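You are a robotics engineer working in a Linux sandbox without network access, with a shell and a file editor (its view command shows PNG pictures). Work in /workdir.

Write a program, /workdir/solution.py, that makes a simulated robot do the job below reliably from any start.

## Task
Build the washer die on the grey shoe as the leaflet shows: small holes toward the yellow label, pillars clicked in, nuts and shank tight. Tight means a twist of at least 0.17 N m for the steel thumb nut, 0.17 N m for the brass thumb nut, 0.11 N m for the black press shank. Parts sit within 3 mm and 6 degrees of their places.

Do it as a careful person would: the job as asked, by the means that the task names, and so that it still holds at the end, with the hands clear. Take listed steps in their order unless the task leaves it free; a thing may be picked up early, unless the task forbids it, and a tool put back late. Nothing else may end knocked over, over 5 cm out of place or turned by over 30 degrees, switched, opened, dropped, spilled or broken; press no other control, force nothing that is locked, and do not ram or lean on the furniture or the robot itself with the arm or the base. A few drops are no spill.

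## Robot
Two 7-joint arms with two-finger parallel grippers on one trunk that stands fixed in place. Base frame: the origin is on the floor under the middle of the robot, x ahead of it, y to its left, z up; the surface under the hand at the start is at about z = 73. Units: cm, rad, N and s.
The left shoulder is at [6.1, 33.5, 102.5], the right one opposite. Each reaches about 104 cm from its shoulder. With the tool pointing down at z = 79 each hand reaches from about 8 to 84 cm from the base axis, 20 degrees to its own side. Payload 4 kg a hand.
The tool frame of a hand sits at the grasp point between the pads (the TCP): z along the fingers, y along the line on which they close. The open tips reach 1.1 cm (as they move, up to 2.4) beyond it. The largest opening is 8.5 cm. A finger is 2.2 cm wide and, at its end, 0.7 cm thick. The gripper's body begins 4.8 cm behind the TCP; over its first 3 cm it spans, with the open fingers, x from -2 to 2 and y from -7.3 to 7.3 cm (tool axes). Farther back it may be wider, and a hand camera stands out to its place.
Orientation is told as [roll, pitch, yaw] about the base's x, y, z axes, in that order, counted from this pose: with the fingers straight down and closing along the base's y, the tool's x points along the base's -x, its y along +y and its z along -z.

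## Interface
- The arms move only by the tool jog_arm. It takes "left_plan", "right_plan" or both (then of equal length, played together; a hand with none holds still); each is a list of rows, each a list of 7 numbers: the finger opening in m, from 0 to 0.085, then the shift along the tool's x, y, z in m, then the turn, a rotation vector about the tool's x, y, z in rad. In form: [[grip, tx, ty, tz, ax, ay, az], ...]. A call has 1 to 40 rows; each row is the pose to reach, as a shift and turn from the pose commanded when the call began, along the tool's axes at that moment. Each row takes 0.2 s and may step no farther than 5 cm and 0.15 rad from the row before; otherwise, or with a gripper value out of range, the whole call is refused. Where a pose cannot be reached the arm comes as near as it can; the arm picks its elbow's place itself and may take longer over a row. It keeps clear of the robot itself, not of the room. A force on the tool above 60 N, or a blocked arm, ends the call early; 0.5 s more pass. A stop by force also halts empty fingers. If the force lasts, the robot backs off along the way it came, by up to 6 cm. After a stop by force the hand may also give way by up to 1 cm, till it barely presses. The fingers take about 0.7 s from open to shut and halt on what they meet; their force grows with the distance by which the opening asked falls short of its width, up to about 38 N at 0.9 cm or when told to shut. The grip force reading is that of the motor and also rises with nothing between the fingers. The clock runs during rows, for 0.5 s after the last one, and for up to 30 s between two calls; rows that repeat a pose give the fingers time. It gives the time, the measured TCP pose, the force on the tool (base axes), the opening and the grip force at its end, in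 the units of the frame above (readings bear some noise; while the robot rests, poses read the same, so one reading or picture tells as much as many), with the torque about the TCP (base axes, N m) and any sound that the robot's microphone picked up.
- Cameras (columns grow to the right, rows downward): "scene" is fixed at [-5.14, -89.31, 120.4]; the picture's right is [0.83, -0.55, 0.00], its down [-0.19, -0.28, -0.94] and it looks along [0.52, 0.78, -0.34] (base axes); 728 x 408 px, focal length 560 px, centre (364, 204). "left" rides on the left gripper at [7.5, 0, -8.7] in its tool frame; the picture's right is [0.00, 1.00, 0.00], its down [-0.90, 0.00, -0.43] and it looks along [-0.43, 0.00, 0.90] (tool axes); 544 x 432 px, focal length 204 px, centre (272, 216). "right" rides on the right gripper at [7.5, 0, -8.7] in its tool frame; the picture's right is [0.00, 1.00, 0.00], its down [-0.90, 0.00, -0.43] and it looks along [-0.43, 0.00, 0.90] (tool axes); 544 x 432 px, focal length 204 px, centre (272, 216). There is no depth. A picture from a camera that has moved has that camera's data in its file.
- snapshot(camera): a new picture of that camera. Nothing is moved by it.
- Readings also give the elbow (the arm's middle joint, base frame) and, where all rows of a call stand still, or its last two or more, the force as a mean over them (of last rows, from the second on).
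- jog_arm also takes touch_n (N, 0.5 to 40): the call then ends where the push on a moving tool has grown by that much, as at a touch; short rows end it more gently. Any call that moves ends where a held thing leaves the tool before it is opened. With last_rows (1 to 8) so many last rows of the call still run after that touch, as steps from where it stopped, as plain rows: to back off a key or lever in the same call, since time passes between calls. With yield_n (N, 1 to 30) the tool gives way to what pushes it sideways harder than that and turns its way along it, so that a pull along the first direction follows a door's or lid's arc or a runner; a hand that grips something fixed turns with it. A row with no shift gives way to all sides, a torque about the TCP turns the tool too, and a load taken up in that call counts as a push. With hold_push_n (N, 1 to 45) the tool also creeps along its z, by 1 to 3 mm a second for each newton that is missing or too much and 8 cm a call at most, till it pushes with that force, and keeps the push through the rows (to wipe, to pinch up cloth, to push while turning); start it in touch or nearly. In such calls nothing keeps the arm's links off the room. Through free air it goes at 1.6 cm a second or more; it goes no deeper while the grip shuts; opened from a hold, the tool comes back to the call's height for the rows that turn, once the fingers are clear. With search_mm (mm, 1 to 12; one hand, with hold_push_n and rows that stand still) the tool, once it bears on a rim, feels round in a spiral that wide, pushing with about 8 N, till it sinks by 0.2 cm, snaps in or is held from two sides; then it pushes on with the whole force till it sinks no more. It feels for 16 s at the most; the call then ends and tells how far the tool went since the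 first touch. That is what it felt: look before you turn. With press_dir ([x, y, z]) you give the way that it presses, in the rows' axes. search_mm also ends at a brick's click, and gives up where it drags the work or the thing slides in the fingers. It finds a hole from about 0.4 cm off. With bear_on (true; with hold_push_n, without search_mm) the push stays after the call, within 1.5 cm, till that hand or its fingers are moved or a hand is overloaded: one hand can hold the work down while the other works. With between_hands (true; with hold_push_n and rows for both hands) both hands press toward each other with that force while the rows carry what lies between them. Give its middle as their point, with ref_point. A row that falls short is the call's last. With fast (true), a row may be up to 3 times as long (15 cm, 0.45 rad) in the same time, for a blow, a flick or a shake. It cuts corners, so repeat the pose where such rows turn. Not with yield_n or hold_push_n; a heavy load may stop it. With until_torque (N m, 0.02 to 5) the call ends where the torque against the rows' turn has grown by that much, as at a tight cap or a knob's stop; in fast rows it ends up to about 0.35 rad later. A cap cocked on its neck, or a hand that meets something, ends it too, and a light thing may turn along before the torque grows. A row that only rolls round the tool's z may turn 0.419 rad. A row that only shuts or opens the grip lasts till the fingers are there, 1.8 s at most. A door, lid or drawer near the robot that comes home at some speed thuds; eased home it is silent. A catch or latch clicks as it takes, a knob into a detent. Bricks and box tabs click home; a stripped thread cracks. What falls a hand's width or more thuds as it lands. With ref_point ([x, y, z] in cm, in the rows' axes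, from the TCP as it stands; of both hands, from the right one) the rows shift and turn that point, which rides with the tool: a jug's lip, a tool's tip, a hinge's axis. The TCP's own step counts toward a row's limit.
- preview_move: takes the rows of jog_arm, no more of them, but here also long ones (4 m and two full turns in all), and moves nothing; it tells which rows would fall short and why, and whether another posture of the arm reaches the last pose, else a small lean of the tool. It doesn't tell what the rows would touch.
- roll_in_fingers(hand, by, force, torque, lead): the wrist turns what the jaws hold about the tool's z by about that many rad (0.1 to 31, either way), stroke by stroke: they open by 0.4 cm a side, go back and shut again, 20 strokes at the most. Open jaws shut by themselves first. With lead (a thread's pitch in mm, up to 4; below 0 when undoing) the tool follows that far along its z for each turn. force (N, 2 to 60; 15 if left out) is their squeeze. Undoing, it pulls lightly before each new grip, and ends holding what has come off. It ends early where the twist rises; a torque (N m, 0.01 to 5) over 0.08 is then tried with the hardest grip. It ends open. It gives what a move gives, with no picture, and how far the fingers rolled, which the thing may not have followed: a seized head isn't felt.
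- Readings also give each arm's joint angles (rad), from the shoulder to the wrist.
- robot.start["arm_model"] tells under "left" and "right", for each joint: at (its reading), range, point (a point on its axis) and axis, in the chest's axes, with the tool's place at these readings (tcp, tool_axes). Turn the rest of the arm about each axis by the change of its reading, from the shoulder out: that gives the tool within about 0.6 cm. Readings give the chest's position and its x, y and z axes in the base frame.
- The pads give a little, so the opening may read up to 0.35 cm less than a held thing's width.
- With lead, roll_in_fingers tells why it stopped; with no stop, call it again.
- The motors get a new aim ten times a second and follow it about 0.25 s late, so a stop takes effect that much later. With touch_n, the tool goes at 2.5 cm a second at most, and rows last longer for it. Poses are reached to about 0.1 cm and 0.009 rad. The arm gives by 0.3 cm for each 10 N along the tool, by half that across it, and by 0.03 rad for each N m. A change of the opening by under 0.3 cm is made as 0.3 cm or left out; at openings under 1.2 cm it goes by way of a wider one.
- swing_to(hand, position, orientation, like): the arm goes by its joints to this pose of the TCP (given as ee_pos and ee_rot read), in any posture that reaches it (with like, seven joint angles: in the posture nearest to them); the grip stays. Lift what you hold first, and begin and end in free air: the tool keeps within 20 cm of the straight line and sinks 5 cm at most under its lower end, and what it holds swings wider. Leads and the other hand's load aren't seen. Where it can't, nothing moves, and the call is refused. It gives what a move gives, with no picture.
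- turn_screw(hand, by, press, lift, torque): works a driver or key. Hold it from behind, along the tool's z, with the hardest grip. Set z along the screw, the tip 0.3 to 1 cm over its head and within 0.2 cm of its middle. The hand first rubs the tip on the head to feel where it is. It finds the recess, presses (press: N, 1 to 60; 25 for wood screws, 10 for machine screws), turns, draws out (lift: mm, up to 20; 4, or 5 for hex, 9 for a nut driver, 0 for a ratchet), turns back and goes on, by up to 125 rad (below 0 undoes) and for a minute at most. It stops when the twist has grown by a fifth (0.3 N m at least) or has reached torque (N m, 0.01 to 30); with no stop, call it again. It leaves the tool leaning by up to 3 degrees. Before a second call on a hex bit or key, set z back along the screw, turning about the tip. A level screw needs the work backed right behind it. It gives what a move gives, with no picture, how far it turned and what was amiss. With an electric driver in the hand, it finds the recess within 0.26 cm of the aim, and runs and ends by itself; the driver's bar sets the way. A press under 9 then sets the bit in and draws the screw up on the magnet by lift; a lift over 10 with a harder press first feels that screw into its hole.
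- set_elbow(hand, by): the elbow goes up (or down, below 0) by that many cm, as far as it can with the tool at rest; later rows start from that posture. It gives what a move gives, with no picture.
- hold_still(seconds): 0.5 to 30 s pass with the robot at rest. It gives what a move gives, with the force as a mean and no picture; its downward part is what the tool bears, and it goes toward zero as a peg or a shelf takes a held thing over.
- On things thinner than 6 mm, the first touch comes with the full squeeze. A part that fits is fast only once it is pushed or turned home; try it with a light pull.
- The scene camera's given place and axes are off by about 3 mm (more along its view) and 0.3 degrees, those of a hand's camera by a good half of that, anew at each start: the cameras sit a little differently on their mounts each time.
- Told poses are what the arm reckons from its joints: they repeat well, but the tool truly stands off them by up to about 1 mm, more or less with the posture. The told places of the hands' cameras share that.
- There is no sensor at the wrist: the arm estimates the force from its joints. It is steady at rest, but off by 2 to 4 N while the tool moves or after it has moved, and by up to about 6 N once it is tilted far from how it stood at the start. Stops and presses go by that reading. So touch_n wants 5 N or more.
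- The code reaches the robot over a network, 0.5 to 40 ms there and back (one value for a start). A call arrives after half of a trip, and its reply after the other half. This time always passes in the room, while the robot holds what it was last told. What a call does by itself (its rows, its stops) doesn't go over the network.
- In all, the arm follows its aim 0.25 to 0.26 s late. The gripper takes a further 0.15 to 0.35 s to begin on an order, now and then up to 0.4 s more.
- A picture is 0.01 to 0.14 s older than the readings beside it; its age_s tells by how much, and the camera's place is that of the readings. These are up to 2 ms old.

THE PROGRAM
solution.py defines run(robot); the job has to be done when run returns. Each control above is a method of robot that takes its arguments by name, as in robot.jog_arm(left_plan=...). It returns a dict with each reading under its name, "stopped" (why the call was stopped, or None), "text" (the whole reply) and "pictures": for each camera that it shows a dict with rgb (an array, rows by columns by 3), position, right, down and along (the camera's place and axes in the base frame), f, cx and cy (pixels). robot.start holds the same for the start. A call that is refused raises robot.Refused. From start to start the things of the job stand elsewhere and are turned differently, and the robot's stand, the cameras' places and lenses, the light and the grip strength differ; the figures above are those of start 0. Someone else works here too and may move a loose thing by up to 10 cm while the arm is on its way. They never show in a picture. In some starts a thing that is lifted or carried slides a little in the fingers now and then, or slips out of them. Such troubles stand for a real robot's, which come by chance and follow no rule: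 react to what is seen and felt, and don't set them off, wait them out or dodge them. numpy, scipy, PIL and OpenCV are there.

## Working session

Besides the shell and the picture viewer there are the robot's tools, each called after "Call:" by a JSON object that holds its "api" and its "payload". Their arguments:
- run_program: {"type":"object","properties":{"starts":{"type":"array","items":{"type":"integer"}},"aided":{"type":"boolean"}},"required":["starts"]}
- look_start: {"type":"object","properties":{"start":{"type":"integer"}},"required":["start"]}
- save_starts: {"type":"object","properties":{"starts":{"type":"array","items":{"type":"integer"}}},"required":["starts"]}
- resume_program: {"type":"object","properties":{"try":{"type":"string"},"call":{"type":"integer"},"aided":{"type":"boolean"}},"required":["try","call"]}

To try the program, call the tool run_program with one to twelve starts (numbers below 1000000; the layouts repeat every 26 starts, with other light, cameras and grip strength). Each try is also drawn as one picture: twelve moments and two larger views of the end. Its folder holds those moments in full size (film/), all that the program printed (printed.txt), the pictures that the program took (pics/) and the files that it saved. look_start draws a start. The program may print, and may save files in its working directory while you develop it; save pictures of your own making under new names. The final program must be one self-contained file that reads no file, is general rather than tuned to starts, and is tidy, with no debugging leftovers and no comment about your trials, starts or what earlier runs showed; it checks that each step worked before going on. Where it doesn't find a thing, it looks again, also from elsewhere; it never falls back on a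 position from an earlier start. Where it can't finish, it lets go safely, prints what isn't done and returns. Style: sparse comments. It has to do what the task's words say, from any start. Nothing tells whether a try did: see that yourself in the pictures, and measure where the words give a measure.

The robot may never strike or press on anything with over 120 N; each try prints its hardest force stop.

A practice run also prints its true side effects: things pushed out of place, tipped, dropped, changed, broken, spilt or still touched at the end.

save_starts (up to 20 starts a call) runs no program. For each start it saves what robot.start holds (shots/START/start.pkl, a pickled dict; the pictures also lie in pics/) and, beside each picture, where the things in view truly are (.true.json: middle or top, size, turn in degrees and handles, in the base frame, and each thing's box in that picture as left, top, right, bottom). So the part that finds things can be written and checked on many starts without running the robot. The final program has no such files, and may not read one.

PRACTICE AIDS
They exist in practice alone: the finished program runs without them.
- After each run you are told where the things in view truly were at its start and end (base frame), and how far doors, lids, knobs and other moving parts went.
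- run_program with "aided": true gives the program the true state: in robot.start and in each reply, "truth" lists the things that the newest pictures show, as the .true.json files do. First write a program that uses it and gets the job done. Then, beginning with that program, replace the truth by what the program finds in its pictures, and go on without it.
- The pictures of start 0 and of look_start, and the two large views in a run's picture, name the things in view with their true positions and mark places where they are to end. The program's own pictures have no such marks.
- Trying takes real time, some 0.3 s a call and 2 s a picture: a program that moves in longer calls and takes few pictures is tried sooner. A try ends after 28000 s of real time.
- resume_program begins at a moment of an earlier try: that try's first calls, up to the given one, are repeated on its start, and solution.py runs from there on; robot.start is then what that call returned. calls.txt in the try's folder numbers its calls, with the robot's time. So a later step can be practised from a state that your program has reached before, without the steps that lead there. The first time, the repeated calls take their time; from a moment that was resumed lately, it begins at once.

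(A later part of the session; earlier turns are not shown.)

```bash
cd /workdir && cat src/j_robot.py src/k_plan.py
```

```text
# ---------------------------------------------------------------- moving and looking

AREA = (22, -64), (101, 58)


class Worker:
    """Moves the arms clear of the known things and keeps the scene up to date."""

    def __init__(self, robot):
        self.arms = [Arm(robot, 'left'), Arm(robot, 'right')]
        self.active = None
        self.scene = Scene()

    def use(self, arm):
        if self.active not in (None, arm):
            self.park(self.active)
        self.active = arm

    def park(self, arm):
        self.go(arm, vec(34, 46 * arm.kin.sign, 100), tool_axes(arm.kin.sign))

    def outline(self, arm, width=0.0):
        """Points on the hand and its load, in the tool's frame."""
        points = np.vstack(hand_points(round(max(arm.width, arm.grip, width), 1)))[::2]
        if arm.load:
            part = arm.load.part(np.zeros(3), np.eye(3))
            points = np.vstack([points, part.world(part.solid.points)])
        return points

    def shortfall(self, points, p, R, gap):
        """How much higher these points of a tool have to be to keep a gap over everything."""
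        world = points @ R.T + p
        return max(0.0, (Relief(self.scene.things).at(world, 0.6) + gap - world[:, 2]).max())

    def open_hand(self, arm, width=OPEN):
        """Sets the empty fingers, first rising as far as they need for it."""
        if abs(arm.width - width) > 0.5:
            points = np.vstack([self.outline(arm), self.outline(arm, width)])
            rise = self.shortfall(points, arm.pos, arm.axes, 0.6)
            if rise:
                arm.lift(rise + 0.2)
            arm.fingers(width)

    def go(self, arm, p, R):
        """Rises, swings over and comes down, no higher than is needed to clear everything."""
        points, relief = self.outline(arm), Relief(self.scene.things)
        unseen = [k for k in self.scene.missing() if not (arm.load and arm.load.kind is k)]
        levels = [z for z in (3.5, 7.2, 12.7, 17, 24) if all(z > k.height + 1.5 for k in unseen)]

        def raised(p, R, level):
            rise = max(0, level - p[2] - (points @ R[2]).min())
            return next((p + UP * r for r in np.linspace(rise, 0, 9) if arm.kin.reaches(p + UP * r, R)), p)

        def clearance(q0, legs):
            gap = np.inf
            for _, _, q1 in legs:
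                for share in np.linspace(0, 1, 3 + int(np.abs(q1 - q0).max() / 0.06)):
                    tcp, tool = arm.kin.forward(q0 + share * (q1 - q0))[:2]
                    world = points @ tool.T + tcp
                    gap = min(gap, (world[:, 2] - relief.at(world, 1.0)).min())
                q0 = q1
            return gap

        best = 0.3, None, None
        for level, via in itertools.product(TABLE + vec(*levels), (False, True)):
            start, end = raised(arm.aim, arm.aim_axes, level), raised(p, R, level)
            q0, q1 = arm.kin.polish(arm.joints, start, arm.aim_axes), arm.kin.posture(end, R, arm.joints)[0]
            if q1 is None:
                continue
            stops = [(start, arm.aim_axes, q0), (end, R, arm.kin.polish(q1, end, R))]
            if via:
                inward = unit((arm.kin.shoulder - (start + end) / 2) * (1, 1, 0))
                q = (q0 + q1) / 2
                tool = arm.kin.forward(q)[1]
                middle = raised((start + end) / 2 + 8 * inward, tool, level + 2)
                stops.insert(1, (middle, tool, arm.kin.polish(q, middle, tool)))
                if not arm.kin.reaches(middle, tool) or not arm.kin.within(stops[1][2]):
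                    continue
            legs = [leg for a, b in zip(stops, stops[1:]) for leg in arm.legs(a[0], a[2], *b)]
            gap = clearance(q0, legs)
            if gap > best[0]:
                best = gap, start, legs
            if gap > 1.3:
                break
        _, start, legs = best
        if legs is None:
            raise Trouble(f'no clear way for the {arm.side} arm')
        if start[2] > arm.aim[2] + 0.2:
            arm.lift(start[2] - arm.pos[2], 3)
        for leg in legs:
            arm.swing(*leg)
        if arm.aim[2] > p[2] + 0.2:
            arm.move(p, step=3)

    def viewpoint(self, arm, point, distance, headings, relief):
        """The best clear pose from which the arm's camera looks down on a point: cost, place, axes."""
        options = []
        for heading, lean in itertools.product(headings, (0, -0.25, -0.5, -0.8, 0.25, 0.5)):
            R = tool_axes(heading, lean)
            ray = R @ vec(-0.34, 0, 0.94)
            p = point - distance * ray - R @ CAMERA
            if arm.kin.reaches(p + UP, R):
                options.append((abs(lean) + 3 * (1 + ray[2]), p, R))
        best = np.inf, None, None
        for cost, p, R in sorted(options, key=lambda o: o[0]):
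            world = np.vstack(hand_points(OPEN)) @ R.T + p
            if cost < best[0] and (world[:, 2] - relief.at(world, 1.5)).min() > 1.8:
                cost += 0.2 * arm.kin.posture(p, R, arm.joints)[1]
                best = min(best, (cost, p, R), key=lambda o: o[0])
        return best

    def look_at(self, point, distance=19, arms=None, heading=None):
        """A picture of a point, if possible from about this heading; None if no arm gets there."""
        relief = Relief(self.scene.things)
        headings = SPINS[::2] if heading is None else heading + vec(0, -0.5, 0.5)
        for reach in (distance, distance + 6, distance + 13):
            options = [(*self.viewpoint(arm, point, reach, headings, relief), arm)
                       for arm in arms or self.arms]
            cost, p, R, arm = min(options, key=lambda o: o[0] + 0.35 * (o[3] is not self.active))
            if p is not None:
                try:
                    self.use(arm)
                    self.open_hand(arm)
                    self.go(arm, p, R)
                    return arm.look()
                except Trouble as trouble:
                    log('look failed', trouble)  #DBG
                    continue
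        return None

    def look_round(self, point, count, distance=19):
        """Pictures of a point from several sides."""
        views = [self.look_at(point, distance)]
        first = 0 if views[0] is None else np.arctan2(*(point - views[0].eye)[1::-1])
        for turn_by in (1.8, -1.8, PI):
            if sum(v is not None for v in views) < count:
                views.append(self.look_at(point, distance, heading=first + turn_by))
        return [v for v in views if v is not None]

    def overview(self, height):
        """Pictures of the near table, taken from higher than anything on it."""
        views = []
        for arm in self.arms:
            self.park(arm)
        for arm in self.arms:
            self.use(arm)
            self.open_hand(arm)
            sign = arm.kin.sign
            rows = [(35, 0, (46, 30, 14, -2)), (52, sign * PI / 2, (-14, 1, 16, 31, 46)), (61, 0, (46, 32, 18, 6))]
            for x, yaw, ys in rows:
                R = tool_axes(yaw)
                for y in ys:
                    p = vec(x, sign * y - 2, height) - R @ CAMERA
                    if arm.kin.posture(p, R)[0] is not None:
                        self.go(arm, p, R)
                        views.append(arm.look())
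        return views

    def survey(self):
        scene, mounts = self.scene, [arm.mount for arm in self.arms]
        views = []
        for height in (102, 110):
            views += self.overview(height)
            if scene.find_fixtures(Plan(views, *AREA), mounts):
                break
        else:
            raise Stuck('the shoe with its label, or the board, was not found')
        log('fixtures', scene.things)  #DBG
        for arm in self.arms[::-1]:
            side = scene.shoe.middle + (0, -3 * arm.kin.sign, 0)
            views += [self.look_at(side, 27, [arm], a * arm.kin.sign) for a in (0, PI / 2, PI, -PI / 2)]
        views += self.far_side()
        views = [v for v in views if v is not None]
        calibrate([scene.shoe, scene.board], views, mounts)
        found = scene.find(Plan(views, *AREA))
        calibrate([t for t in scene.things if t.level and t.score > 0.55 or t is scene.shoe], views, mounts)
        log('mounts', np.round(mounts, 4).tolist(), scene.shoe)  #DBG
        self.make_sure(views, found)
        return views

    def far_side(self):
        relief, views = Relief(self.scene.things), []
        for x, ys in ((78, (48, 32, 16, 0, -16, -32, -48)), (91, (-48, -32, -16, 0, 16, 32, 48))):
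            for y in ys:
                around = vec(x, y, 0) + np.array([(0, 0, 0), (-6, 0, 0), (0, 6, 0), (0, -6, 0)])
                clear = around[relief.at(around, 2.0) < TABLE + 3]
                if len(clear):
                    views.append(self.look_at(clear[0] + UP * TABLE, 31))
        return views

    def make_sure(self, views, found, rounds=3):
        """Looks closely at faint finds and at the likeliest places of what is missing."""
        scene, seen = self.scene, []
        for _ in range(rounds):
            faint = [t for t in scene.loose() if t.score < 0.5 and t.kind is not PILLAR]
            for kind in scene.missing():
                likely = [t for t in found if t.kind is kind and t.score > 0.12 and not clash(t, scene.things)]
                faint += sorted(likely, key=lambda t: -t.score)[:2]
            log('faint', faint, 'missing', [k.name for k in scene.missing()])  #DBG
            fresh = []
            for thing in faint:
                if all(np.linalg.norm(thing.middle - p) > 4 for p in seen):
                    seen.append(thing.middle)
                    fresh += self.look_round(thing.middle, 2, 21)
            if not fresh:
                return
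            views += fresh
            scene.things = scene.others(*faint)
            found = scene.find(Plan(views, *AREA))

    def search(self, near, kind):
        """Looks for a part that is not where it was: first round that place, then everywhere."""
        scene, views = self.scene, []
        near = vec(*near[:2], TABLE + 1)
        ring = [near + 11 * rot_z(a)[0] for a in np.arange(5) * 2 * PI / 5]
        for points, span in (([near], 15), (ring, 24), (None, 200)):
            if points is None:
                views += self.overview(102) + self.far_side()
            elif len(points) == 1:
                views += self.look_round(near, 3, 27)
            else:
                views += [self.look_at(np.clip(p, (28, -56, 0), (96, 54, 99)), 28) for p in points]
            views = [v for v in views if v is not None]
            low, high = np.maximum(near[:2] - span, AREA[0]), np.minimum(near[:2] + span, AREA[1])
            self.forget_moved(views)
            known = list(scene.things)
            found = scene.find(Plan(views, low, high))
            new = [t for t in scene.things if t not in known]
            log('search', span, new, 'missing', [k.name for k in scene.missing()])  #DBG
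            if any(t.score < 0.5 for t in new) or (points is None and scene.missing()):
                self.make_sure(views, found, 2)
            if not scene.missing([kind]):
                return

    def forget_moved(self, views, keep=None):
        """Drops the loose things that close pictures do not show any more, and gives them."""
        gone = []
        for thing in self.scene.loose():
            close = [v for v in nearest_views(views, thing.middle, 3) if np.linalg.norm(v.eye - thing.middle) < 29
                     and len(seen_edges(thing, v, self.scene.things)[0]) > 0.8 * len(thing.solid.edges(thing.local(v.eye))[0])]
            if close and thing is not keep:
                trial = fit(thing.copy(), close, self.scene.things, (3, 2), (0.3, 0.3, 0))
                if agreement(trial, close, self.scene.things) < 0.17:
                    gone.append(thing)
        self.scene.things = self.scene.others(*gone)
        if gone:  #DBG
            log('gone', gone)  #DBG
        return gone


# ---------------------------------------------------------------- planning

@dataclasses.dataclass(eq=False)
class Seat:
    """A part's place in the shoe's frame, and how the part gets there."""

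    kind: Kind
    x: float
    y: float
    z: float
    entry: float  # how far over its place the part first meets the work
    base: Kind = SHOE  # what it is lined up with
    rim: float = 0.0  # a surface that the fingers must stay above
    catch: float = 0.0  # how far over its place a thread or a snap holds it up
    push: float = 0.0
    torque: float = 0.0
    pitch: float = 1.25
    thing: Thing = None
    done: bool = False

    def pose(self, shoe):
        return Thing(self.kind, shoe.R, shoe.world(vec(self.x, self.y, self.z)))

    def stop(self, grasp):
        """How far over its place the part has to be let go."""
        return max(0.0, self.rim + 0.12 - self.z - grasp.low)


def leaflet_steps():
    def both(kind, x, *args, **options):
        return [Seat(kind, side * x, 0, *args, **options) for side in (1, -1)]

    return [[Seat(DIE, 0, 0, 2.2, 3.1)],
            [Seat(LARGE_RING, 0, LARGE_Y, 2.2, 1.2, DIE, rim=3.4, push=12)],
            [Seat(SMALL_RING, 0, SMALL_Y, 2.2, 1.2, DIE, rim=3.4, push=12)],
            [Seat(STRIPPER, 0, 0, 3.4, 1.9)],
            both(STEEL_NUT, STUD_X, 4.4, 1.0, catch=0.75, torque=0.24),
            both(PILLAR, PILLAR_X, 0.6, 1.6, catch=0.13, push=45),
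            both(SPRING, PILLAR_X, 2.2, 8.4),
            both(BUSH, PILLAR_X, 6.2, 4.4),
            [Seat(HOLDER, 0, 0, 6.8, 3.35)],
            [Seat(LARGE_PUNCH, 0, LARGE_Y, 3.9, 4.1, HOLDER, rim=8.0)],
            [Seat(SMALL_PUNCH, 0, SMALL_Y, 3.9, 4.1, HOLDER, rim=8.0)],
            [Seat(SPACER, 0, 0, 8.0, 3.0, HOLDER)],
            [Seat(TOP, 0, 0, 8.8, 2.2, HOLDER)],
            both(BRASS_NUT, STUD_X, 10.0, 1.0, TOP, catch=0.75, torque=0.24),
            [Seat(SHANK, 0, 0, 9.08, 0.92, TOP, catch=0.47, torque=0.16, pitch=1.5)]]


@dataclasses.dataclass
class Move:
    cost: float
    arm: Arm
    grasp: Grasp
    thing: Thing
    stance: Thing
    play: float
    target: Thing
    release: float
    seat: Seat = None


LOOK_RISE = 6.5
HOVER = 2.5
PICK_PLAY = (1.8, 1.1, 0.6)
RELEASE_PLAY = (0.9, 0.5)


class Planner(Worker):
    """Chooses which arm takes which part, how, and where to."""

    def __init__(self, robot):
        super().__init__(robot)
        self.shunned = []

    def plan_fitting(self, thing, seat):
        """The best way to take a part straight to its seat; None if there is none."""
        relief, best = Relief(self.scene.others(thing)), None
        sources, targets = stances(thing), stances(seat.pose(self.scene.shoe))
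        for grasp in grasps(thing.kind):
            stop = seat.stop(grasp)
            if best and grasp.cost > best.cost - 0.3:
                break
            if abs(grasp.slant) > thing.kind.slant or stop > min(1.4, seat.entry - 0.35):
                continue
            if seat.torque and (grasp.across or grasp.low < 0.3):
                continue
            above = [Thing(t.kind, t.R, t.t + UP * stop) for t in targets]
            for arm in self.arms:
                there, target, release = best_stance(arm, grasp, above, relief, seat.entry + HOVER - stop, RELEASE_PLAY)
                if target is not None:
                    target = Thing(target.kind, target.R, target.t - UP * stop)
                    here, stance, play = best_stance(arm, grasp, sources, relief, LOOK_RISE, PICK_PLAY)
                    cost = grasp.cost + here + there + 0.2 * (arm is not self.active)
                    if stance is not None and (best is None or cost < best.cost):
                        best = Move(cost, arm, grasp, thing, stance, play, target, release, seat)
        return best

    def free_spots(self, thing, takers):
        """Roomy places on the table that these arms reach from straight above, the handiest first."""
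        grid = np.stack(np.meshgrid(np.arange(34, 64, 2.0), np.arange(-40, 41, 2.0), [TABLE]), -1).reshape(-1, 3)
        space = np.min([np.minimum.reduce([t.distance(grid + UP * h, False) for h in (0.5, 2.5)])
                        for t in self.scene.others(thing)], axis=0) - (0 if thing.kind.round else thing.solid.radius - 3)
        reach = np.min([np.linalg.norm((grid - arm.kin.shoulder)[:, :2], axis=1) for arm in takers], axis=0)
        cost = 3 * np.maximum(0, 9 - space) + 0.1 * np.linalg.norm(grid - thing.middle, axis=1)
        cost += 0.1 * np.linalg.norm(grid - self.scene.shoe.t, axis=1) + np.maximum(0, reach - 60)
        good = (space > 3.5) & (reach < 66)
        spots = []
        for spot in grid[good][np.argsort(cost[good])]:
            if all(np.linalg.norm(spot - s) > 7 for s in spots + self.shunned):
                spots.append(spot)
        return spots[:5]

    def plan_setting(self, thing, takers):
        """The best way to stand a part on a free spot, or else to lay it there."""
        relief, kind = Relief(self.scene.others(thing)), thing.kind
        spots = self.free_spots(thing, takers)
        ways = [(thing, flat(15, 2 * PI))]
        if kind.round and thing.tilt > 1:
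            ways.append((thing, [R @ rot_y(PI / 2) @ rot_z(a) for R in flat(30, 2 * PI) if R[0, 0] < -0.4
                                 for a in (0, PI)]))
        elif not thing.level:
            ways += [(thing.righted(share), ways[0][1]) for share in (0.35, 0.7, 1)]
        for source, attitudes in ways:
            best, sources = None, stances(source)
            for grasp, arm in itertools.product(grasps(kind), self.arms):
                if best and grasp.cost > best.cost - 1.0:
                    break
                here, stance, play = best_stance(arm, grasp, sources, relief, LOOK_RISE, PICK_PLAY)
                if stance is not None:
                    there, target, release = self.best_spot(arm, grasp, thing, attitudes, spots, relief)
                    cost = grasp.cost + here + there
                    if target is not None and (best is None or cost < best.cost):
                        best = Move(cost, arm, grasp, thing, stance, play, target, release)
            if best:
                return best
        return None

    def best_spot(self, arm, grasp, thing, attitudes, spots, relief):
        kind = thing.kind
        for n, spot in enumerate(spots):
            poses = [Thing(kind, R, spot - UP * (kind.solid.points @ R[2]).min()) for R in attitudes]
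            poses = poses if kind.round else [t for t in poses if not clash(t, self.scene.others(thing))]
            cost, target, release = best_stance(arm, grasp, poses, relief, 4, RELEASE_PLAY)
            if target is not None:
                return cost + 0.3 * n, target, release
        return np.inf, None, 0

    def in_the_way(self, thing, seat):
        """A loose part that lies on this one or on its seat."""
        seated = seat.pose(self.scene.shoe)
        for other in self.scene.loose():
            p = other.world(other.solid.points)
            for below in (thing, seated) if other is not thing else ():
                flat_p = np.c_[p[:, :2], np.full(len(p), below.middle[2])]
                over = below.distance(flat_p, False) < (0.3 if below is seated else -0.1)
                if over.any() and (p[over, 2].min() > below.middle[2] if below is thing else p[:, 2].max() > seated.t[2]):
                    return other
        return None

    def next_move(self, seats):
        """Fits a part if that can be done in one go, else moves it, or what hinders it, to a free spot."""
        things = [t for t in self.scene.loose() if t.kind is seats[0].kind]
        blocker = self.in_the_way(things[0], seats[0])
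        if blocker is None or len(things) > 1:
            direct = [self.plan_fitting(t, s) for t in things for s in seats
                      if t.level and self.in_the_way(t, s) is None]
            if any(direct):
                return min(filter(None, direct), key=lambda m: m.cost)
        if blocker:
            return self.plan_setting(blocker, self.arms)
        over = seats[0].pose(self.scene.shoe).t + UP * (seats[0].entry + seats[0].kind.hold + 5)
        takers = [arm for arm in self.arms if arm.kin.reaches(over, DOWN)] or self.arms
        moves = [self.plan_setting(t, takers) for t in things]
        if any(moves):
            return min(filter(None, moves), key=lambda m: m.cost)
        near = sorted((t for t in self.scene.loose() if t not in things),
                      key=lambda t: np.linalg.norm(t.middle - things[0].middle))
        return next(filter(None, (self.plan_setting(t, self.arms) for t in near[:3]
                                  if np.linalg.norm(t.middle - things[0].middle) < 14)), None)
```

```bash
cd /workdir && cat src/l_job.py src/z_dbg.py build.py
```

```text
# ---------------------------------------------------------------- the job

def spiral(n):
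    """The nth shift (x, y, turn) of a search that starts dense and widens."""
    r = 0.035 * np.sqrt(n) * (1 + (n / 25) ** 2)
    return r * vec(np.cos(2.4 * n), np.sin(2.4 * n), np.sin(1.3 * n) / 12)


def apart(a, b):
    """The most that a point of a part moves between two poses."""
    return np.linalg.norm(a.world(a.solid.points) - b.world(a.solid.points), axis=1).max()


def held_pose(part, view, axes, pads):
    """Fits a part that is held between pads: as it was taken, or slid and swung between them."""
    def rated(trial, penalty, shift, spin):
        fit(trial, [view], (), (5, 3, 2, 1.5), shift, spin, axes)
        trial.score = agreement(trial, [view]) - penalty
        return trial

    if part.kind.round:
        trials = [rated(Thing(part.kind, part.R, part.t + axes[:, 0] * x), 0.15 * bool(x), (0.3, 0.1, 0), (0, 0, 0))
                  for x in (0, 0.45, -0.45, 0.9)]
    else:
        trials = [rated(part.copy(), 0, (0.3, 0.1, 0), (0, 0, 0.004))]
        for angle, slide in itertools.product((0, 0.08, -0.08), (0, 0.5)):
            R = turn(axes[:, 1] * angle)
            trial = Thing(part.kind, R @ part.R, pads + R @ (part.t - pads) - UP * slide)
            if apart(rated(trial, 0.04, (0.3, 0.1, 0.3), (0.002, 0.06, 0.004)), trials[0]) > 0.18:
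                trials.append(trial)
    return max(trials, key=lambda t: t.score)


class Job(Planner):
    def __init__(self, robot):
        super().__init__(robot)
        self.steps = leaflet_steps()
        self.lost = []

    def locate(self, move):
        """Measures the part from over it; False if the plan has to be made anew."""
        arm, thing, scene = move.arm, move.thing, self.scene
        others, views = scene.others(thing), [arm.look()]
        seen = fit(thing.copy(), views, others, (8, 5, 3, 2, 1.5))
        seen.score = likeness(seen, views, others)
        log('  seen', seen, 'moved', seen.middle - thing.middle)  #DBG
        note('pick', arm, seen)  #DBG
        if seen.score < 0.22 or np.linalg.norm(seen.middle - thing.middle) > 0.7:
            scene.things.remove(thing)
            raise Lost('is not where it was', thing.kind, thing.middle)
        if not thing.kind.round and thing.kind is not TOP:
            twin = face_holes(seen, views, others)
            if twin is not seen:
                thing.R, thing.t = twin.R, twin.t
                return False
        move.stance = move.stance.carried(thing, seen)
        gone = [t for t in self.forget_moved(views, thing) if np.linalg.norm(t.middle - thing.middle) < 18]
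        self.lost += [(t.middle, t.kind) for t in gone]
        return not gone

    def pick(self, move):
        arm, grasp, scene = move.arm, move.grasp, self.scene
        self.use(arm)
        p, R = grasp.on(move.stance)
        self.open_hand(arm, min(OPEN, grasp.width + 4))
        self.go(arm, p + UP * LOOK_RISE, R)
        if not self.locate(move):
            return False
        p, R = grasp.on(move.stance)
        top = move.thing.world(move.thing.solid.points)[:, 2].max()
        tips = p[2] + (hand_points(round(grasp.width, 1))[0] @ R[2]).min()
        arm.move(p + UP * min(LOOK_RISE, top + 0.7 - tips), R, grip=grasp.width + move.play, rest=2)
        scene.things.remove(move.thing)
        if not arm.lower(p[2], 0.4):
            arm.lift(5)
            raise Lost('could not be reached', grasp.kind, p)
        arm.fingers(0)
        if abs(arm.width - grasp.width) > (0.4 if move.seat else 0.55):
            arm.fingers(max(arm.width, grasp.width) + move.play)
            arm.lift(5)
            raise Lost('was not between the fingers', grasp.kind, p)
        arm.load = copy.copy(grasp)
        arm.load.t = grasp.t + grasp.R @ ((arm.pos - p) @ R * (1, 0, 1))
        log('  gripped', arm.width, 'off', (arm.pos - p) @ R)  #DBG
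        note('grip', arm, arm.look())  #DBG
        arm.lift(2.5, 0.7)
        return True

    def regard(self, arm, view, least):
        """Corrects where the load is thought to sit in the fingers; gives by how much."""
        part = arm.load.part(arm.pos, arm.axes)
        seen = held_pose(part, view, arm.axes, arm.pos + arm.axes[:, 2] * (tip_length(arm.width) - 0.5))
        moved = apart(seen, part)
        log('  held: moved', moved, (seen.middle - part.middle) @ arm.axes, 'spin', np.degrees(Rotation.from_matrix(seen.R @ part.R.T).as_rotvec() @ arm.axes), 'score', seen.score)  #DBG
        note('hold', arm, seen)  #DBG
        if moved < least or seen.score < 0.22:
            return 0.0
        arm.load.R, arm.load.t = seen.R.T @ arm.axes, seen.local(arm.pos)
        return moved

    def let_go(self, arm, thing, width):
        arm.ease()
        arm.load = None
        self.scene.things.append(thing)
        arm.fingers(max(arm.width, width))
        tips = arm.pos[2] + (hand_points(round(arm.width, 1))[0] @ arm.axes[2]).min()
        arm.lift(max(0, thing.world(thing.solid.points)[:, 2].max() - tips) + 2, 1)

    def set_down(self, arm, target, release):
        p, R = arm.load.on(target)
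        self.go(arm, p + UP * 3, R)
        if self.regard(arm, arm.look(), 0.3):
            p, R = arm.load.on(target)
            arm.move(p + UP * 3, R)
        if arm.lower(p[2] + 0.5, 0.4):
            arm.lower(p[2] - 0.35, 0.1, 5)
        log('  set', target.kind.name, arm.pos - p)  #DBG
        if arm.pos[2] > p[2] + 1.3:
            self.shunned.append(vec(*target.middle[:2], TABLE))
            raise Trouble('the spot is not free')
        thing = Thing(target.kind, target.R, target.t + (arm.pos - p) * (1, 1, 0))
        thing.score = 1
        self.let_go(arm, thing, arm.load.width + release)

    def put_aside(self, arm):
        """Stands what the arm holds on a free spot."""
        part = arm.load.part(arm.pos, arm.axes)
        spots, relief = self.free_spots(part, [arm]), Relief(self.scene.things)
        for attitudes in (flat(15, 2 * PI), [R @ part.R for R in flat(15, 2 * PI)]):
            _, target, release = self.best_spot(arm, arm.load, part, attitudes, spots, relief)
            if target is not None:
                return self.set_down(arm, target, release)
        raise Stuck(f'there is no place for the {part.kind.name}')

    def take_aim(self, arm, seat, target):
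        """Measures the load and the work in one picture; gives the load's place as seen from there."""
        p, R = arm.load.on(target)
        p = p + UP * (seat.entry + HOVER)
        if not seat.kind.round:
            side = self.scene.shoe.R[:, 1]
            p += 6 * side * np.sign(side @ (arm.kin.shoulder - p))
            p += UP * self.shortfall(self.outline(arm), p, R, 1.5)
        self.go(arm, p, R)
        view = arm.look()
        moved = self.regard(arm, view, 0.12 if seat.kind.round else 0)
        if seat.kind.round and moved > (0.2 if seat.torque else 0.33):
            raise Trouble(f'the {seat.kind.name} is off the middle of the fingers')
        base = next(t for t in self.scene.things if t.kind is seat.base)
        others = self.scene.others(base) + [arm.load.part(arm.pos, arm.axes)]
        seen = fit(base.copy(), [view], others, (3, 2, 1.5, 1.5), (0.15, 0.15, 0), (0, 0, 0.003))
        log('  base: moved', seen.t - base.t, 'yaw', np.degrees(seen.yaw - base.yaw), 'agr', agreement(seen, [view], others))  #DBG
        return target.carried(base, seen) if agreement(seen, [view], others) > 0.3 else target

    def feel_in(self, arm, seat, target):
        """Lowers the load to where it can be let go, hopping round about where it is caught; False if it stays so."""
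        def pose(shift, height):
            p, R = arm.load.on(target.spun(shift[2] * (not kind.round)))
            return p + vec(*shift[:2], height), R

        def left():
            part = arm.load.part(arm.pos, arm.axes)
            return part.t[2] - target.t[2] + (not kind.round) * 0.7 * part.solid.radius * abs(part.R[2, 0])

        kind, goal = seat.kind, max(seat.catch, seat.stop(arm.load))
        centre, hops = np.zeros(3), 0
        arm.move(*pose(centre, max(left(), seat.entry + HOVER)), rest=1)
        arm.lower(pose(centre, seat.entry + 0.25)[0][2], 0.3)
        centre[2] = wrap(target.yaw - arm.load.part(arm.pos, arm.axes).yaw)
        shift, level = centre, left()
        for _ in range(90):
            inside = level < seat.entry - (0.4 if kind.round else 1.2)
            if hops:
                lifted, shift = pose(shift, level + 0.18), centre + spiral(hops)
                arm.follow([lifted] * 2 + [pose(shift, level + h) for h in (0.18, 0.18, -0.06, -0.3, -0.3)])
            elif inside and kind.round:
                arm.lower(pose(shift, goal - 0.2)[0][2])
            else:
                arm.move(*pose(shift, max(goal - 0.2, level - (0.7 if inside else 0.32))), step=0.16, rest=1)
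            if not kind.round or hops % 8 == 7:
                self.regard(arm, arm.look(), 0.3 if kind.round else 0.15)
            height = left()
            log('  feel', hops, 'left', height, 'xy', (arm.pos - pose(np.zeros(3), 0)[0])[:2], 'yaw', np.degrees(wrap(arm.load.part(arm.pos, arm.axes).yaw - target.yaw)))  #DBG
            if height < goal + (min(0.16, 0.09 + 0.015 * hops) if seat.torque or seat.rim else 0.2):
                return True
            if height < level - 0.13:
                level, centre, hops = height, shift, 0
                continue
            level, hops = level if hops else height, hops + 1
            if hops > 5 and not seat.torque and level < min(goal + 1.0, seat.entry - 0.5):
                arm.move(*pose(centre, level - 1.0), step=0.2, rest=2)
                return True
            if hops > 30:
                break
        arm.move(*pose(centre, level + 0.2), step=0.2)
        arm.lift(seat.entry + HOVER - level, 0.4)
        return False

    def insert(self, move):
        arm, seat = move.arm, move.seat
        for each in self.arms:
            each.clicks = 0
        if not any(self.feel_in(arm, seat, self.take_aim(arm, seat, move.target)) for _ in range(2)):
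            for below in self.steps[max(0, [seat in step for step in self.steps].index(True) - 1)]:
                below.done = below.done and below.kind is PILLAR
            raise Trouble(f'the {seat.kind.name} did not go in')
        thing = seat.pose(self.scene.shoe)
        thing.fitted = True
        tight = not seat.torque or self.tighten(arm, seat)
        seat.thing = thing
        self.let_go(arm, thing, move.grasp.width + move.release)
        if not tight:
            self.unseat(seat, 'did not come tight')

    def tighten(self, arm, seat):
        """Screws the load home; True if the twist rose to the torque after the whole thread."""
        arm.load, thread, rolled = None, 2 * PI * 10 * seat.catch / seat.pitch, 0.0
        for _ in range(9):
            rolled += arm.roll(30, lead=seat.pitch, torque=seat.torque)
            if 'rose to the torque' in arm.text:
                if rolled > 0.65 * thread:
                    probe(arm, seat)  #DBG
                    return True
                rolled -= arm.roll(-rolled - 1, lead=-seat.pitch, force=40)
            elif rolled > thread + 45:
                break
        return False

    def push(self, thing, force, more=0.0):
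        """Presses on a part's top with the shut finger tips; gives its height over its place before and after."""
        p, relief = thing.world(UP * (thing.kind.height + tip_length(0))), Relief(self.scene.things)
        options = [(arm.kin.posture(p + UP * 2, R, arm.joints)[1] + (arm is not self.active), arm, R)
                   for arm in self.arms for R in map(tool_axes, SPINS) if room(p + UP * 0.3, R, (0,), relief)]
        cost, arm, R = min(options, key=lambda o: o[0], default=(np.inf, None, None))
        if cost == np.inf:
            raise Stuck(f'the fingers cannot press on the {thing.kind.name}')
        self.use(arm)
        self.open_hand(arm, 0)
        self.go(arm, p + UP * 2, R)
        arm.lower(p[2] - 0.5, 0.2)
        before = arm.pos[2] - p[2]
        arm.press(force, more)
        arm.lower(p[2] - 0.5, 0.2)
        after = arm.pos[2] - p[2]
        log('  pushed', before, after)  #DBG
        arm.lift(3)
        return before, after

    def sits(self, thing, views):
        """Whether the pictures show the part in its place."""
        others = self.scene.others(thing)
        seen = fit(thing.copy(), views, others, (4, 3, 2, 1.5), (0.08, 0.08, 0.3), (0.05, 0.05, 0.01))
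        score = max(agreement(seen, [v], others) for v in views) if views else 0
        log('  sits', thing.kind.name, seen.middle - thing.middle, 'tilt', np.degrees(seen.tilt), 'agr', score)  #DBG
        return score > 0.3 and np.linalg.norm(seen.middle - thing.middle) < 0.28 and seen.tilt < 0.1

    def secure(self, seat):
        """Presses a part home if it needs that, and checks it."""
        thing = seat.thing
        if thing.kind is PILLAR:
            for more in (0, 8, 8):
                before, after = self.push(thing, seat.push, more)
                if any(arm.clicks for arm in self.arms) or (after < 0.1 and before - after > 0.08):
                    break
            else:
                self.unseat(seat, 'did not click in')
        elif seat.push and self.push(thing, seat.push)[1] > 0.25:
            self.unseat(seat, 'stands proud')
        self.open_hand(self.active)
        view = self.active.look()
        note('seated', self.active, thing)  #DBG
        if not self.sits(thing, [view]) and not self.sits(thing, self.look_round(thing.middle, 3)):
            self.unseat(seat, 'is not in its place')
        seat.done = True

    def unseat(self, seat, why):
        thing, seat.thing = seat.thing, None
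        self.scene.things.remove(thing)
        raise Lost(why, thing.kind, thing.middle)

    def advance(self, seats):
        """Does the next thing that these seats need."""
        kind = seats[0].kind
        if self.active.load:
            self.put_aside(self.active)
        elif self.lost:
            self.search(*self.lost.pop())
        elif any(seat.thing for seat in seats):
            self.secure(next(seat for seat in seats if seat.thing))
        elif not any(t.kind is kind for t in self.scene.loose()):
            self.search(self.scene.shoe.t, kind)
            if not any(t.kind is kind for t in self.scene.loose()):
                raise Stuck(f'the {kind.name} was not found')
        else:
            move = self.next_move(seats)
            if move is None:
                raise Stuck(f'there is no way to take the {kind.name}')
            log('MOVE', move.thing, move.arm.side, 'seat' if move.seat else move.target, 'cost', move.cost, 'slant', move.grasp.slant, 'across', move.grasp.across, 'low', move.grasp.low, 'play', move.play)  #DBG
            if self.pick(move):
                if move.seat:
                    self.insert(move)
                else:
                    self.set_down(move.arm, move.target, move.release)

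    def build(self):
        self.survey()
        log('SCENE', *self.scene.things, sep='\n  ')  #DBG
        turns = collections.Counter()
        while todo := [seat for step in self.steps for seat in step if not seat.done]:
            checkpoint(self)  #DBG
            kind = todo[0].kind
            turns[kind] += 1
            if turns[kind] > 18 * kind.count:
                raise Stuck(f'the {kind.name} went wrong too often')
            try:
                self.advance([seat for seat in todo if seat.kind is kind])
            except Lost as lost:
                log('LOST', lost)  #DBG
                self.lost.append((lost.near, lost.kind))
            except Trouble as trouble:
                log('TROUBLE', trouble)  #DBG
                continue

    def clear_away(self):
        for arm in sorted(self.arms, key=lambda a: a is not self.active):
            for _ in range(3):
                with contextlib.suppress(Trouble, Stuck):
                    if arm.load:
                        self.put_aside(arm)
            with contextlib.suppress(Trouble):
                self.park(arm)


def run(robot):
    job = Job(robot)
    try:
        job.build()
    except (Trouble, Stuck) as trouble:
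        print('Stopped:', trouble)
    finally:
        job.clear_away()
    undone = [seat.kind.name for step in job.steps for seat in step if not seat.done]
    print('Not done: ' + ', '.join(undone) if undone else 'The die is built.')
import os, pickle, time
np.set_printoptions(precision=2, suppress=True, linewidth=170)
_RUN = os.path.basename(os.path.dirname(os.getcwd())) == 'runs'
_LOG = open('log.txt', 'w') if _RUN else None
_T0 = time.time()
def log(*a, **k):
    print(*[round(float(x), 2) if isinstance(x, (float, np.floating)) else x for x in a], file=_LOG, flush=True, **k)
_N = [0]
_NOTES = []
def trace(arm, name, args):
    _N[0] += 1
    extra = [l for l in arm.text.split('\n') if not l.startswith(('left_', 'right_', 'chest', 'time', 'left j', 'right j'))]
    log(f'    #{_N[0]} {time.time()-_T0:.0f}s', arm.side[0], name[:5], {k: v for k, v in args.items() if k in ('touch_n', 'hold_push_n', 'search_mm', 'by', 'torque', 'lead')} or '', arm.pos, 'F', arm.extra[0], 'T', arm.extra[1], 'w', arm.width, 't', round(arm.extra[3]), ' | '.join(extra).replace('the force on the tool changed by as much as was asked; the commanded pose now lies on the row\'s line, as far along as the tool got', 'touch'))
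def note_view(arm, view, reply):
    picture = reply['pictures'][arm.side]
    _N[0] += 1
    view.n = _N[0]
    log(f'    #{_N[0]} look', arm.side, view.eye)
    _dump(('view', _N[0], arm.side, arm.width, {k: v for k, v in picture.items() if k != 'rgb'}, reply.get('truth'), arm.pos, arm.axes))
def _dump(x):
    if _RUN:
        with open('notes.pkl', 'ab') as f: pickle.dump(x, f)
def _pack(t): return (t.kind.name, t.R, t.t, t.score, t.fitted)
def note(what, arm, x):
    held = _pack(arm.load.part(arm.pos, arm.axes)) if arm.load else None
    thing = x if isinstance(x, Thing) else x[1] if isinstance(x, tuple) else None
    _dump((what, _N[0], arm.side, arm.pos, arm.axes, arm.mount.copy(), held, thing and _pack(thing), [_pack(t) for t in _JOB[0].scene.things] if _JOB else []))
_JOB = []
def checkpoint(job):
    _JOB[:] = [job]
    log('  checkpoint', _N[0])
    _dump(('state', _N[0], [_pack(t) for t in job.scene.things], [a.mount.copy() for a in job.arms], [[(s.thing is not None, s.done) for s in step] for step in job.steps], job.active and job.active.side, [(a.aim, a.aim_axes, a.grip, a.clicks, a.load and dict(vars(a.load), kind=a.load.kind.name)) for a in job.arms], [(p, k.name) for p, k in job.lost]))
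def read_notes(folder):
    out = []
    with open(f'{folder}/notes.pkl', 'rb') as f:
        while True:
            try: out.append(pickle.load(f))
            except EOFError: return out
_K = {k.name: k for k in PLATES + ROUNDS + (SHOE, BOARD, LEAFLET)}
def unpack(x):
    t = Thing(_K[x[0]], x[1], x[2]); t.score, t.fitted = x[3:5]
    return t
def restore(job):
    _JOB[:] = [job]
    if job.arms[0].robot.start['time'] < 1: return False
    folder, n = open('/workdir/resume.txt').read().split()
    _, _N[0], things, mounts, done, side, arms, lost = [x for x in read_notes(f'/workdir/runs/{folder}') if x[0] == 'state' and x[1] == int(n)][0]
    job.scene.things = [unpack(t) for t in things]; job.scene.shoe, job.scene.board = job.scene.things[:2]
    job.lost = [(p, _K[k]) for p, k in lost]
    for a, m, st in zip(job.arms, mounts, arms):
        a.mount += m; a.aim, a.aim_axes, a.grip, a.clicks = st[:4]
        if st[4]:
            a.load = Grasp.__new__(Grasp); vars(a.load).update(st[4], kind=_K[st[4]['kind']])
        if a.side == side: job.active = a
    fitted = [t for t in job.scene.things if t.fitted]
    for step, d in zip(job.steps, done):
        for s, (x, s.done) in zip(step, d):
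            if x: s.thing = min((t for t in fitted if t.kind is s.kind), key=lambda t: np.linalg.norm(t.t - s.pose(job.scene.shoe).t))
    return True
_survey = Worker.survey
Worker.survey = lambda job: restore(job) or _survey(job)
def probe(arm, seat):
    if seat.x < 0: return
    R, w = arm.aim_axes, arm.width
    arm.move(grip=0, rest=2); t0 = arm.extra[1].copy(); a0 = arm.axes
    n = 12
    arm.follow([(arm.aim, R @ rot_z(0.01 * k)) for k in range(1, n + 1)], until_torque=seat.torque * 0.75)
    log('  PROBE', seat.kind.name, 'turned', float(np.degrees(Rotation.from_matrix(a0.T @ arm.axes).as_rotvec()[2])), 'torque', arm.extra[1] - t0, arm.stopped)
    arm.move(grip=w, rest=2)
import glob,sys,re
final='final' in sys.argv
out=''.join(open(f).read() for f in sorted(glob.glob('/workdir/src/[a-y]*.py')))
if final: out=''.join(l for l in out.splitlines(True) if not l.rstrip().endswith('#DBG')); out=re.sub(r'\n{4,}','\n\n\n',out).rstrip()+'\n'
else: out+='\n\n'+open('/workdir/src/z_dbg.py').read()
open('/workdir/solution.py','w').write(out); compile(out,'solution.py','exec'); print(len(out.splitlines()),'lines')
```

```bash
cd /workdir && grep -v '^    #' runs/010_start2/log.txt | grep -v '^  checkpoint' | awk 'NR>24' | cut -c1-200 | grep -n -E 'MOVE|LOST|TROUBLE|pushed|sits|held|gripped|set |search|gone' | head -150 | tail -110
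```

```text
75:  held: moved 0.03 [-0.03 -0.    0.  ] spin [-0. -0. -0.] score 0.63
80:  sits steel thumb nut [ 0.01  0.02 -0.06] tilt 1.63 agr 0.83
81:MOVE <steel thumb nut [ 63.31 -19.81  74.6 ] tilt 0 yaw -0.0 s 0.82> right <steel thumb nut [42.  -0.  73.7] tilt 0 yaw -135.0 s 0.00> cost 0.02 slant 0 across 0 low 0.45 play 1.8
83:  gripped 2.36 off [ 0.02 -0.01 -0.01]
84:  held: moved 0.07 [-0.07  0.02  0.  ] spin [ 0. -0.  0.] score 0.66
85:  set steel thumb nut [0.03 0.04 0.  ]
86:MOVE <steel thumb nut [42.03  0.04 73.7 ] tilt 0 yaw -135.0 s 1.00> left seat cost 0.22 slant 0 across 0 low 0.45 play 1.8
88:  gripped 2.36 off [ 0.02 -0.06 -0.03]
89:  held: moved 0.05 [-0.05  0.    0.  ] spin [-0. -0.  0.] score 0.67
93:  sits steel thumb nut [ 0.01  0.03 -0.03] tilt 0.81 agr 0.7
94:MOVE <guide pillar [ 70.2  -11.99  78.9 ] tilt 0 yaw -1.1 s 0.70> right seat cost 0.39 slant 0 across 0 low 6.5 play 1.8
96:  gripped 1.6 off [ 0.01 -0.01  0.02]
97:  held: moved 0.19 [ 0.19  0.01 -0.  ] spin [-0.  0.  0.] score 0.58
106:  pushed 0.06 -0.07
107:  sits guide pillar [ 0.01 -0.04 -0.04] tilt 0.53 agr 0.76
108:MOVE <guide pillar [70.2  -6.96 78.9 ] tilt 0 yaw -1.2 s 0.57> right seat cost 1.3 slant 0.25 across 0.5 low 6.5 play 1.8
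110:  gripped 1.56 off [-0.02  0.02  0.03]
112:  held: moved 0.1 [-0.08  0.07  0.  ] spin [ 0. -0. -0.] score 0.07
121:  held: moved 0.04 [0.03 0.03 0.  ] spin [-0.  0.  0.] score 0.15
130:  held: moved 0.01 [0.01 0.01 0.  ] spin [-0.  0.  0.] score 0.15
139:  held: moved 0.03 [0.02 0.02 0.  ] spin [-0. -0.  0.] score 0.07
148:  held: moved 0.09 [-0.09  0.03  0.  ] spin [-0. -0.  0.] score 0.13
157:  held: moved 0.06 [0.04 0.05 0.  ] spin [-0. -0.  0.] score 0.1
166:  held: moved 0.02 [-0.02  0.02  0.  ] spin [-0. -0.  0.] score 0.09
175:  held: moved 0.07 [0.05 0.04 0.  ] spin [-0. -0.  0.] score 0.0
184:TROUBLE the guide pillar did not go in
185:LOST the guide pillar slipped out
186:search 15 [] missing ['guide pillar']
187:search 24 [] missing ['guide pillar']
188:search 200 [<guide pillar [ 46.19 -61.67  73.8 ] tilt 90 yaw 179.2 s 0.37>] missing []
191:  sits steel thumb nut [-0.01 -0.   -0.01] tilt 0.58 agr 0.73
192:  sits steel thumb nut [-0.02  0.02 -0.02] tilt 0.54 agr 0.79
193:MOVE <guide pillar [ 46.19 -61.67  73.8 ] tilt 90 yaw 179.2 s 0.37> right <guide pillar [42.  0. 78.] tilt 0 yaw 165.0 s 0.00> cost 3.28 slant 0.68 across -0.7 low 6.5 play 1.8
195:LOST the guide pillar is not where it was
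196:search 15 [] missing ['guide pillar']
197:search 24 [] missing ['guide pillar']
198:search 200 [] missing ['guide pillar']
201:search 15 [<guide pillar [70.2  -6.98 78.9 ] tilt 0 yaw 0.1 s 0.33>] missing []
204:MOVE <guide pillar [70.2  -6.98 78.9 ] tilt 0 yaw 0.1 s 0.33> left seat cost 1.35 slant -0.25 across -0.5 low 6.5 play 1.8
206:LOST the guide pillar is not where it was
207:search 15 [] missing ['guide pillar']
208:search 24 [] missing ['guide pillar']
209:search 200 [<guide pillar [ 46.19 -61.75  73.8 ] tilt 90 yaw 179.8 s 0.37>] missing []
212:MOVE <guide pillar [ 46.19 -61.75  73.8 ] tilt 90 yaw 179.8 s 0.37> right <guide pillar [42.  0. 78.] tilt 0 yaw 165.0 s 0.00> cost 3.26 slant 0.68 across -0.7 low 6.5 play 1.8
214:LOST the guide pillar is not where it was
215:search 15 [] missing ['guide pillar']
216:search 24 [] missing ['guide pillar']
217:search 200 [] missing ['guide pillar']
220:search 15 [] missing ['guide pillar']
221:search 24 [] missing ['guide pillar']
222:search 200 [<guide pillar [ 46.2  -61.75  73.8 ] tilt 90 yaw 179.4 s 0.39>] missing []
224:MOVE <guide pillar [ 46.2  -61.75  73.8 ] tilt 90 yaw 179.4 s 0.39> right <guide pillar [42.  0. 78.] tilt 0 yaw 165.0 s 0.00> cost 3.27 slant 0.68 across -0.7 low 6.5 play 1.8
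226:LOST the guide pillar is not where it was
227:search 15 [] missing ['guide pillar']
228:search 24 [] missing ['guide pillar']
229:search 200 [] missing ['guide pillar']
232:search 15 [<guide pillar [ 70.21 -11.97  78.9 ] tilt 0 yaw 0.0 s 0.35>] missing []
234:MOVE <guide pillar [ 70.21 -11.97  78.9 ] tilt 0 yaw 0.0 s 0.35> right seat cost 1.3 slant 0.25 across 0.5 low 6.5 play 1.8
236:LOST the guide pillar is not where it was
237:search 15 [] missing ['guide pillar']
238:search 24 [] missing ['guide pillar']
239:search 200 [<guide pillar [ 46.2 -61.7  73.8] tilt 90 yaw 179.6 s 0.38>] missing []
241:MOVE <guide pillar [ 46.2 -61.7  73.8] tilt 90 yaw 179.6 s 0.38> right <guide pillar [42.  0. 78.] tilt 0 yaw 165.0 s 0.00> cost 3.27 slant 0.68 across -0.7 low 6.5 play 1.8
243:LOST the guide pillar is not where it was
244:search 15 [] missing ['guide pillar']
245:search 24 [] missing ['guide pillar']
246:search 200 [] missing ['guide pillar']
249:search 15 [] missing ['guide pillar']
250:search 24 [] missing ['guide pillar']
251:search 200 [<guide pillar [ 46.17 -61.7   73.8 ] tilt 90 yaw 179.3 s 0.38>] missing []
253:MOVE <guide pillar [ 46.17 -61.7   73.8 ] tilt 90 yaw 179.3 s 0.38> right <guide pillar [42.  0. 78.] tilt 0 yaw 165.0 s 0.00> cost 3.28 slant 0.68 across -0.7 low 6.5 play 1.8
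255:LOST the guide pillar is not where it was
256:search 15 [] missing ['guide pillar']
257:search 24 [] missing ['guide pillar']
258:search 200 [] missing ['guide pillar']
261:search 15 [<guide pillar [ 70.2  -11.98  78.9 ] tilt 0 yaw 0.1 s 0.37>] missing []
263:MOVE <guide pillar [ 70.2  -11.98  78.9 ] tilt 0 yaw 0.1 s 0.37> right seat cost 1.3 slant 0.25 across 0.5 low 6.5 play 1.8
265:LOST the guide pillar is not where it was
266:search 15 [] missing ['guide pillar']
267:search 24 [] missing ['guide pillar']
268:search 200 [<guide pillar [ 46.17 -61.68  73.8 ] tilt 90 yaw 179.5 s 0.37>] missing []
270:MOVE <guide pillar [ 46.17 -61.68  73.8 ] tilt 90 yaw 179.5 s 0.37> right <guide pillar [42.  0. 78.] tilt 0 yaw 165.0 s 0.00> cost 3.27 slant 0.68 across -0.7 low 6.5 play 1.8
272:LOST the guide pillar is not where it was
273:search 15 [] missing ['guide pillar']
274:search 24 [] missing ['guide pillar']
275:search 200 [] missing ['guide pillar']
278:search 15 [<guide pillar [ 70.21 -11.98  78.9 ] tilt 0 yaw 0.1 s 0.34>] missing []
280:MOVE <guide pillar [ 70.21 -11.98  78.9 ] tilt 0 yaw 0.1 s 0.34> right seat cost 1.3 slant 0.25 across 0.5 low 6.5 play 1.8
282:LOST the guide pillar is not where it was
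283:search 15 [] missing ['guide pillar']
284:search 24 [] missing ['guide pillar']
285:search 200 [<guide pillar [ 46.21 -61.73  73.8 ] tilt 90 yaw 180.0 s 0.37>] missing []
287:MOVE <guide pillar [ 46.21 -61.73  73.8 ] tilt 90 yaw 180.0 s 0.37> right <guide pillar [42.  0. 78.] tilt 0 yaw 165.0 s 0.00> cost 3.26 slant 0.68 across -0.7 low 6.5 play 1.8
289:LOST the guide pillar is not where it was
290:search 15 [] missing ['guide pillar']
291:search 24 [] missing ['guide pillar']
292:search 200 [] missing ['guide pillar']
295:search 15 [] missing ['guide pillar']
296:search 24 [] missing ['guide pillar']
297:search 200 [<guide pillar [ 46.18 -61.73  73.8 ] tilt 90 yaw 179.5 s 0.38>] missing []
299:MOVE <guide pillar [ 46.18 -61.73  73.8 ] tilt 90 yaw 179.5 s 0.38> right <guide pillar [42.  0. 78.] tilt 0 yaw 165.0 s 0.00> cost 3.27 slant 0.68 across -0.7 low 6.5 play 1.8
301:LOST the guide pillar is not where it was
302:search 15 [] missing ['guide pillar']
303:search 24 [] missing ['guide pillar']
304:search 200 [] missing ['guide pillar']
307:search 15 [] missing ['guide pillar']
308:search 24 [] missing ['guide pillar']
309:search 200 [<guide pillar [ 46.17 -61.65  73.8 ] tilt 90 yaw 179.5 s 0.36>] missing []
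311:MOVE <guide pillar [ 46.17 -61.65  73.8 ] tilt 90 yaw 179.5 s 0.36> right <guide pillar [42.  0. 78.] tilt 0 yaw 165.0 s 0.00> cost 3.28 slant 0.68 across -0.7 low 6.5 play 1.8
313:LOST the guide pillar is not where it was
```

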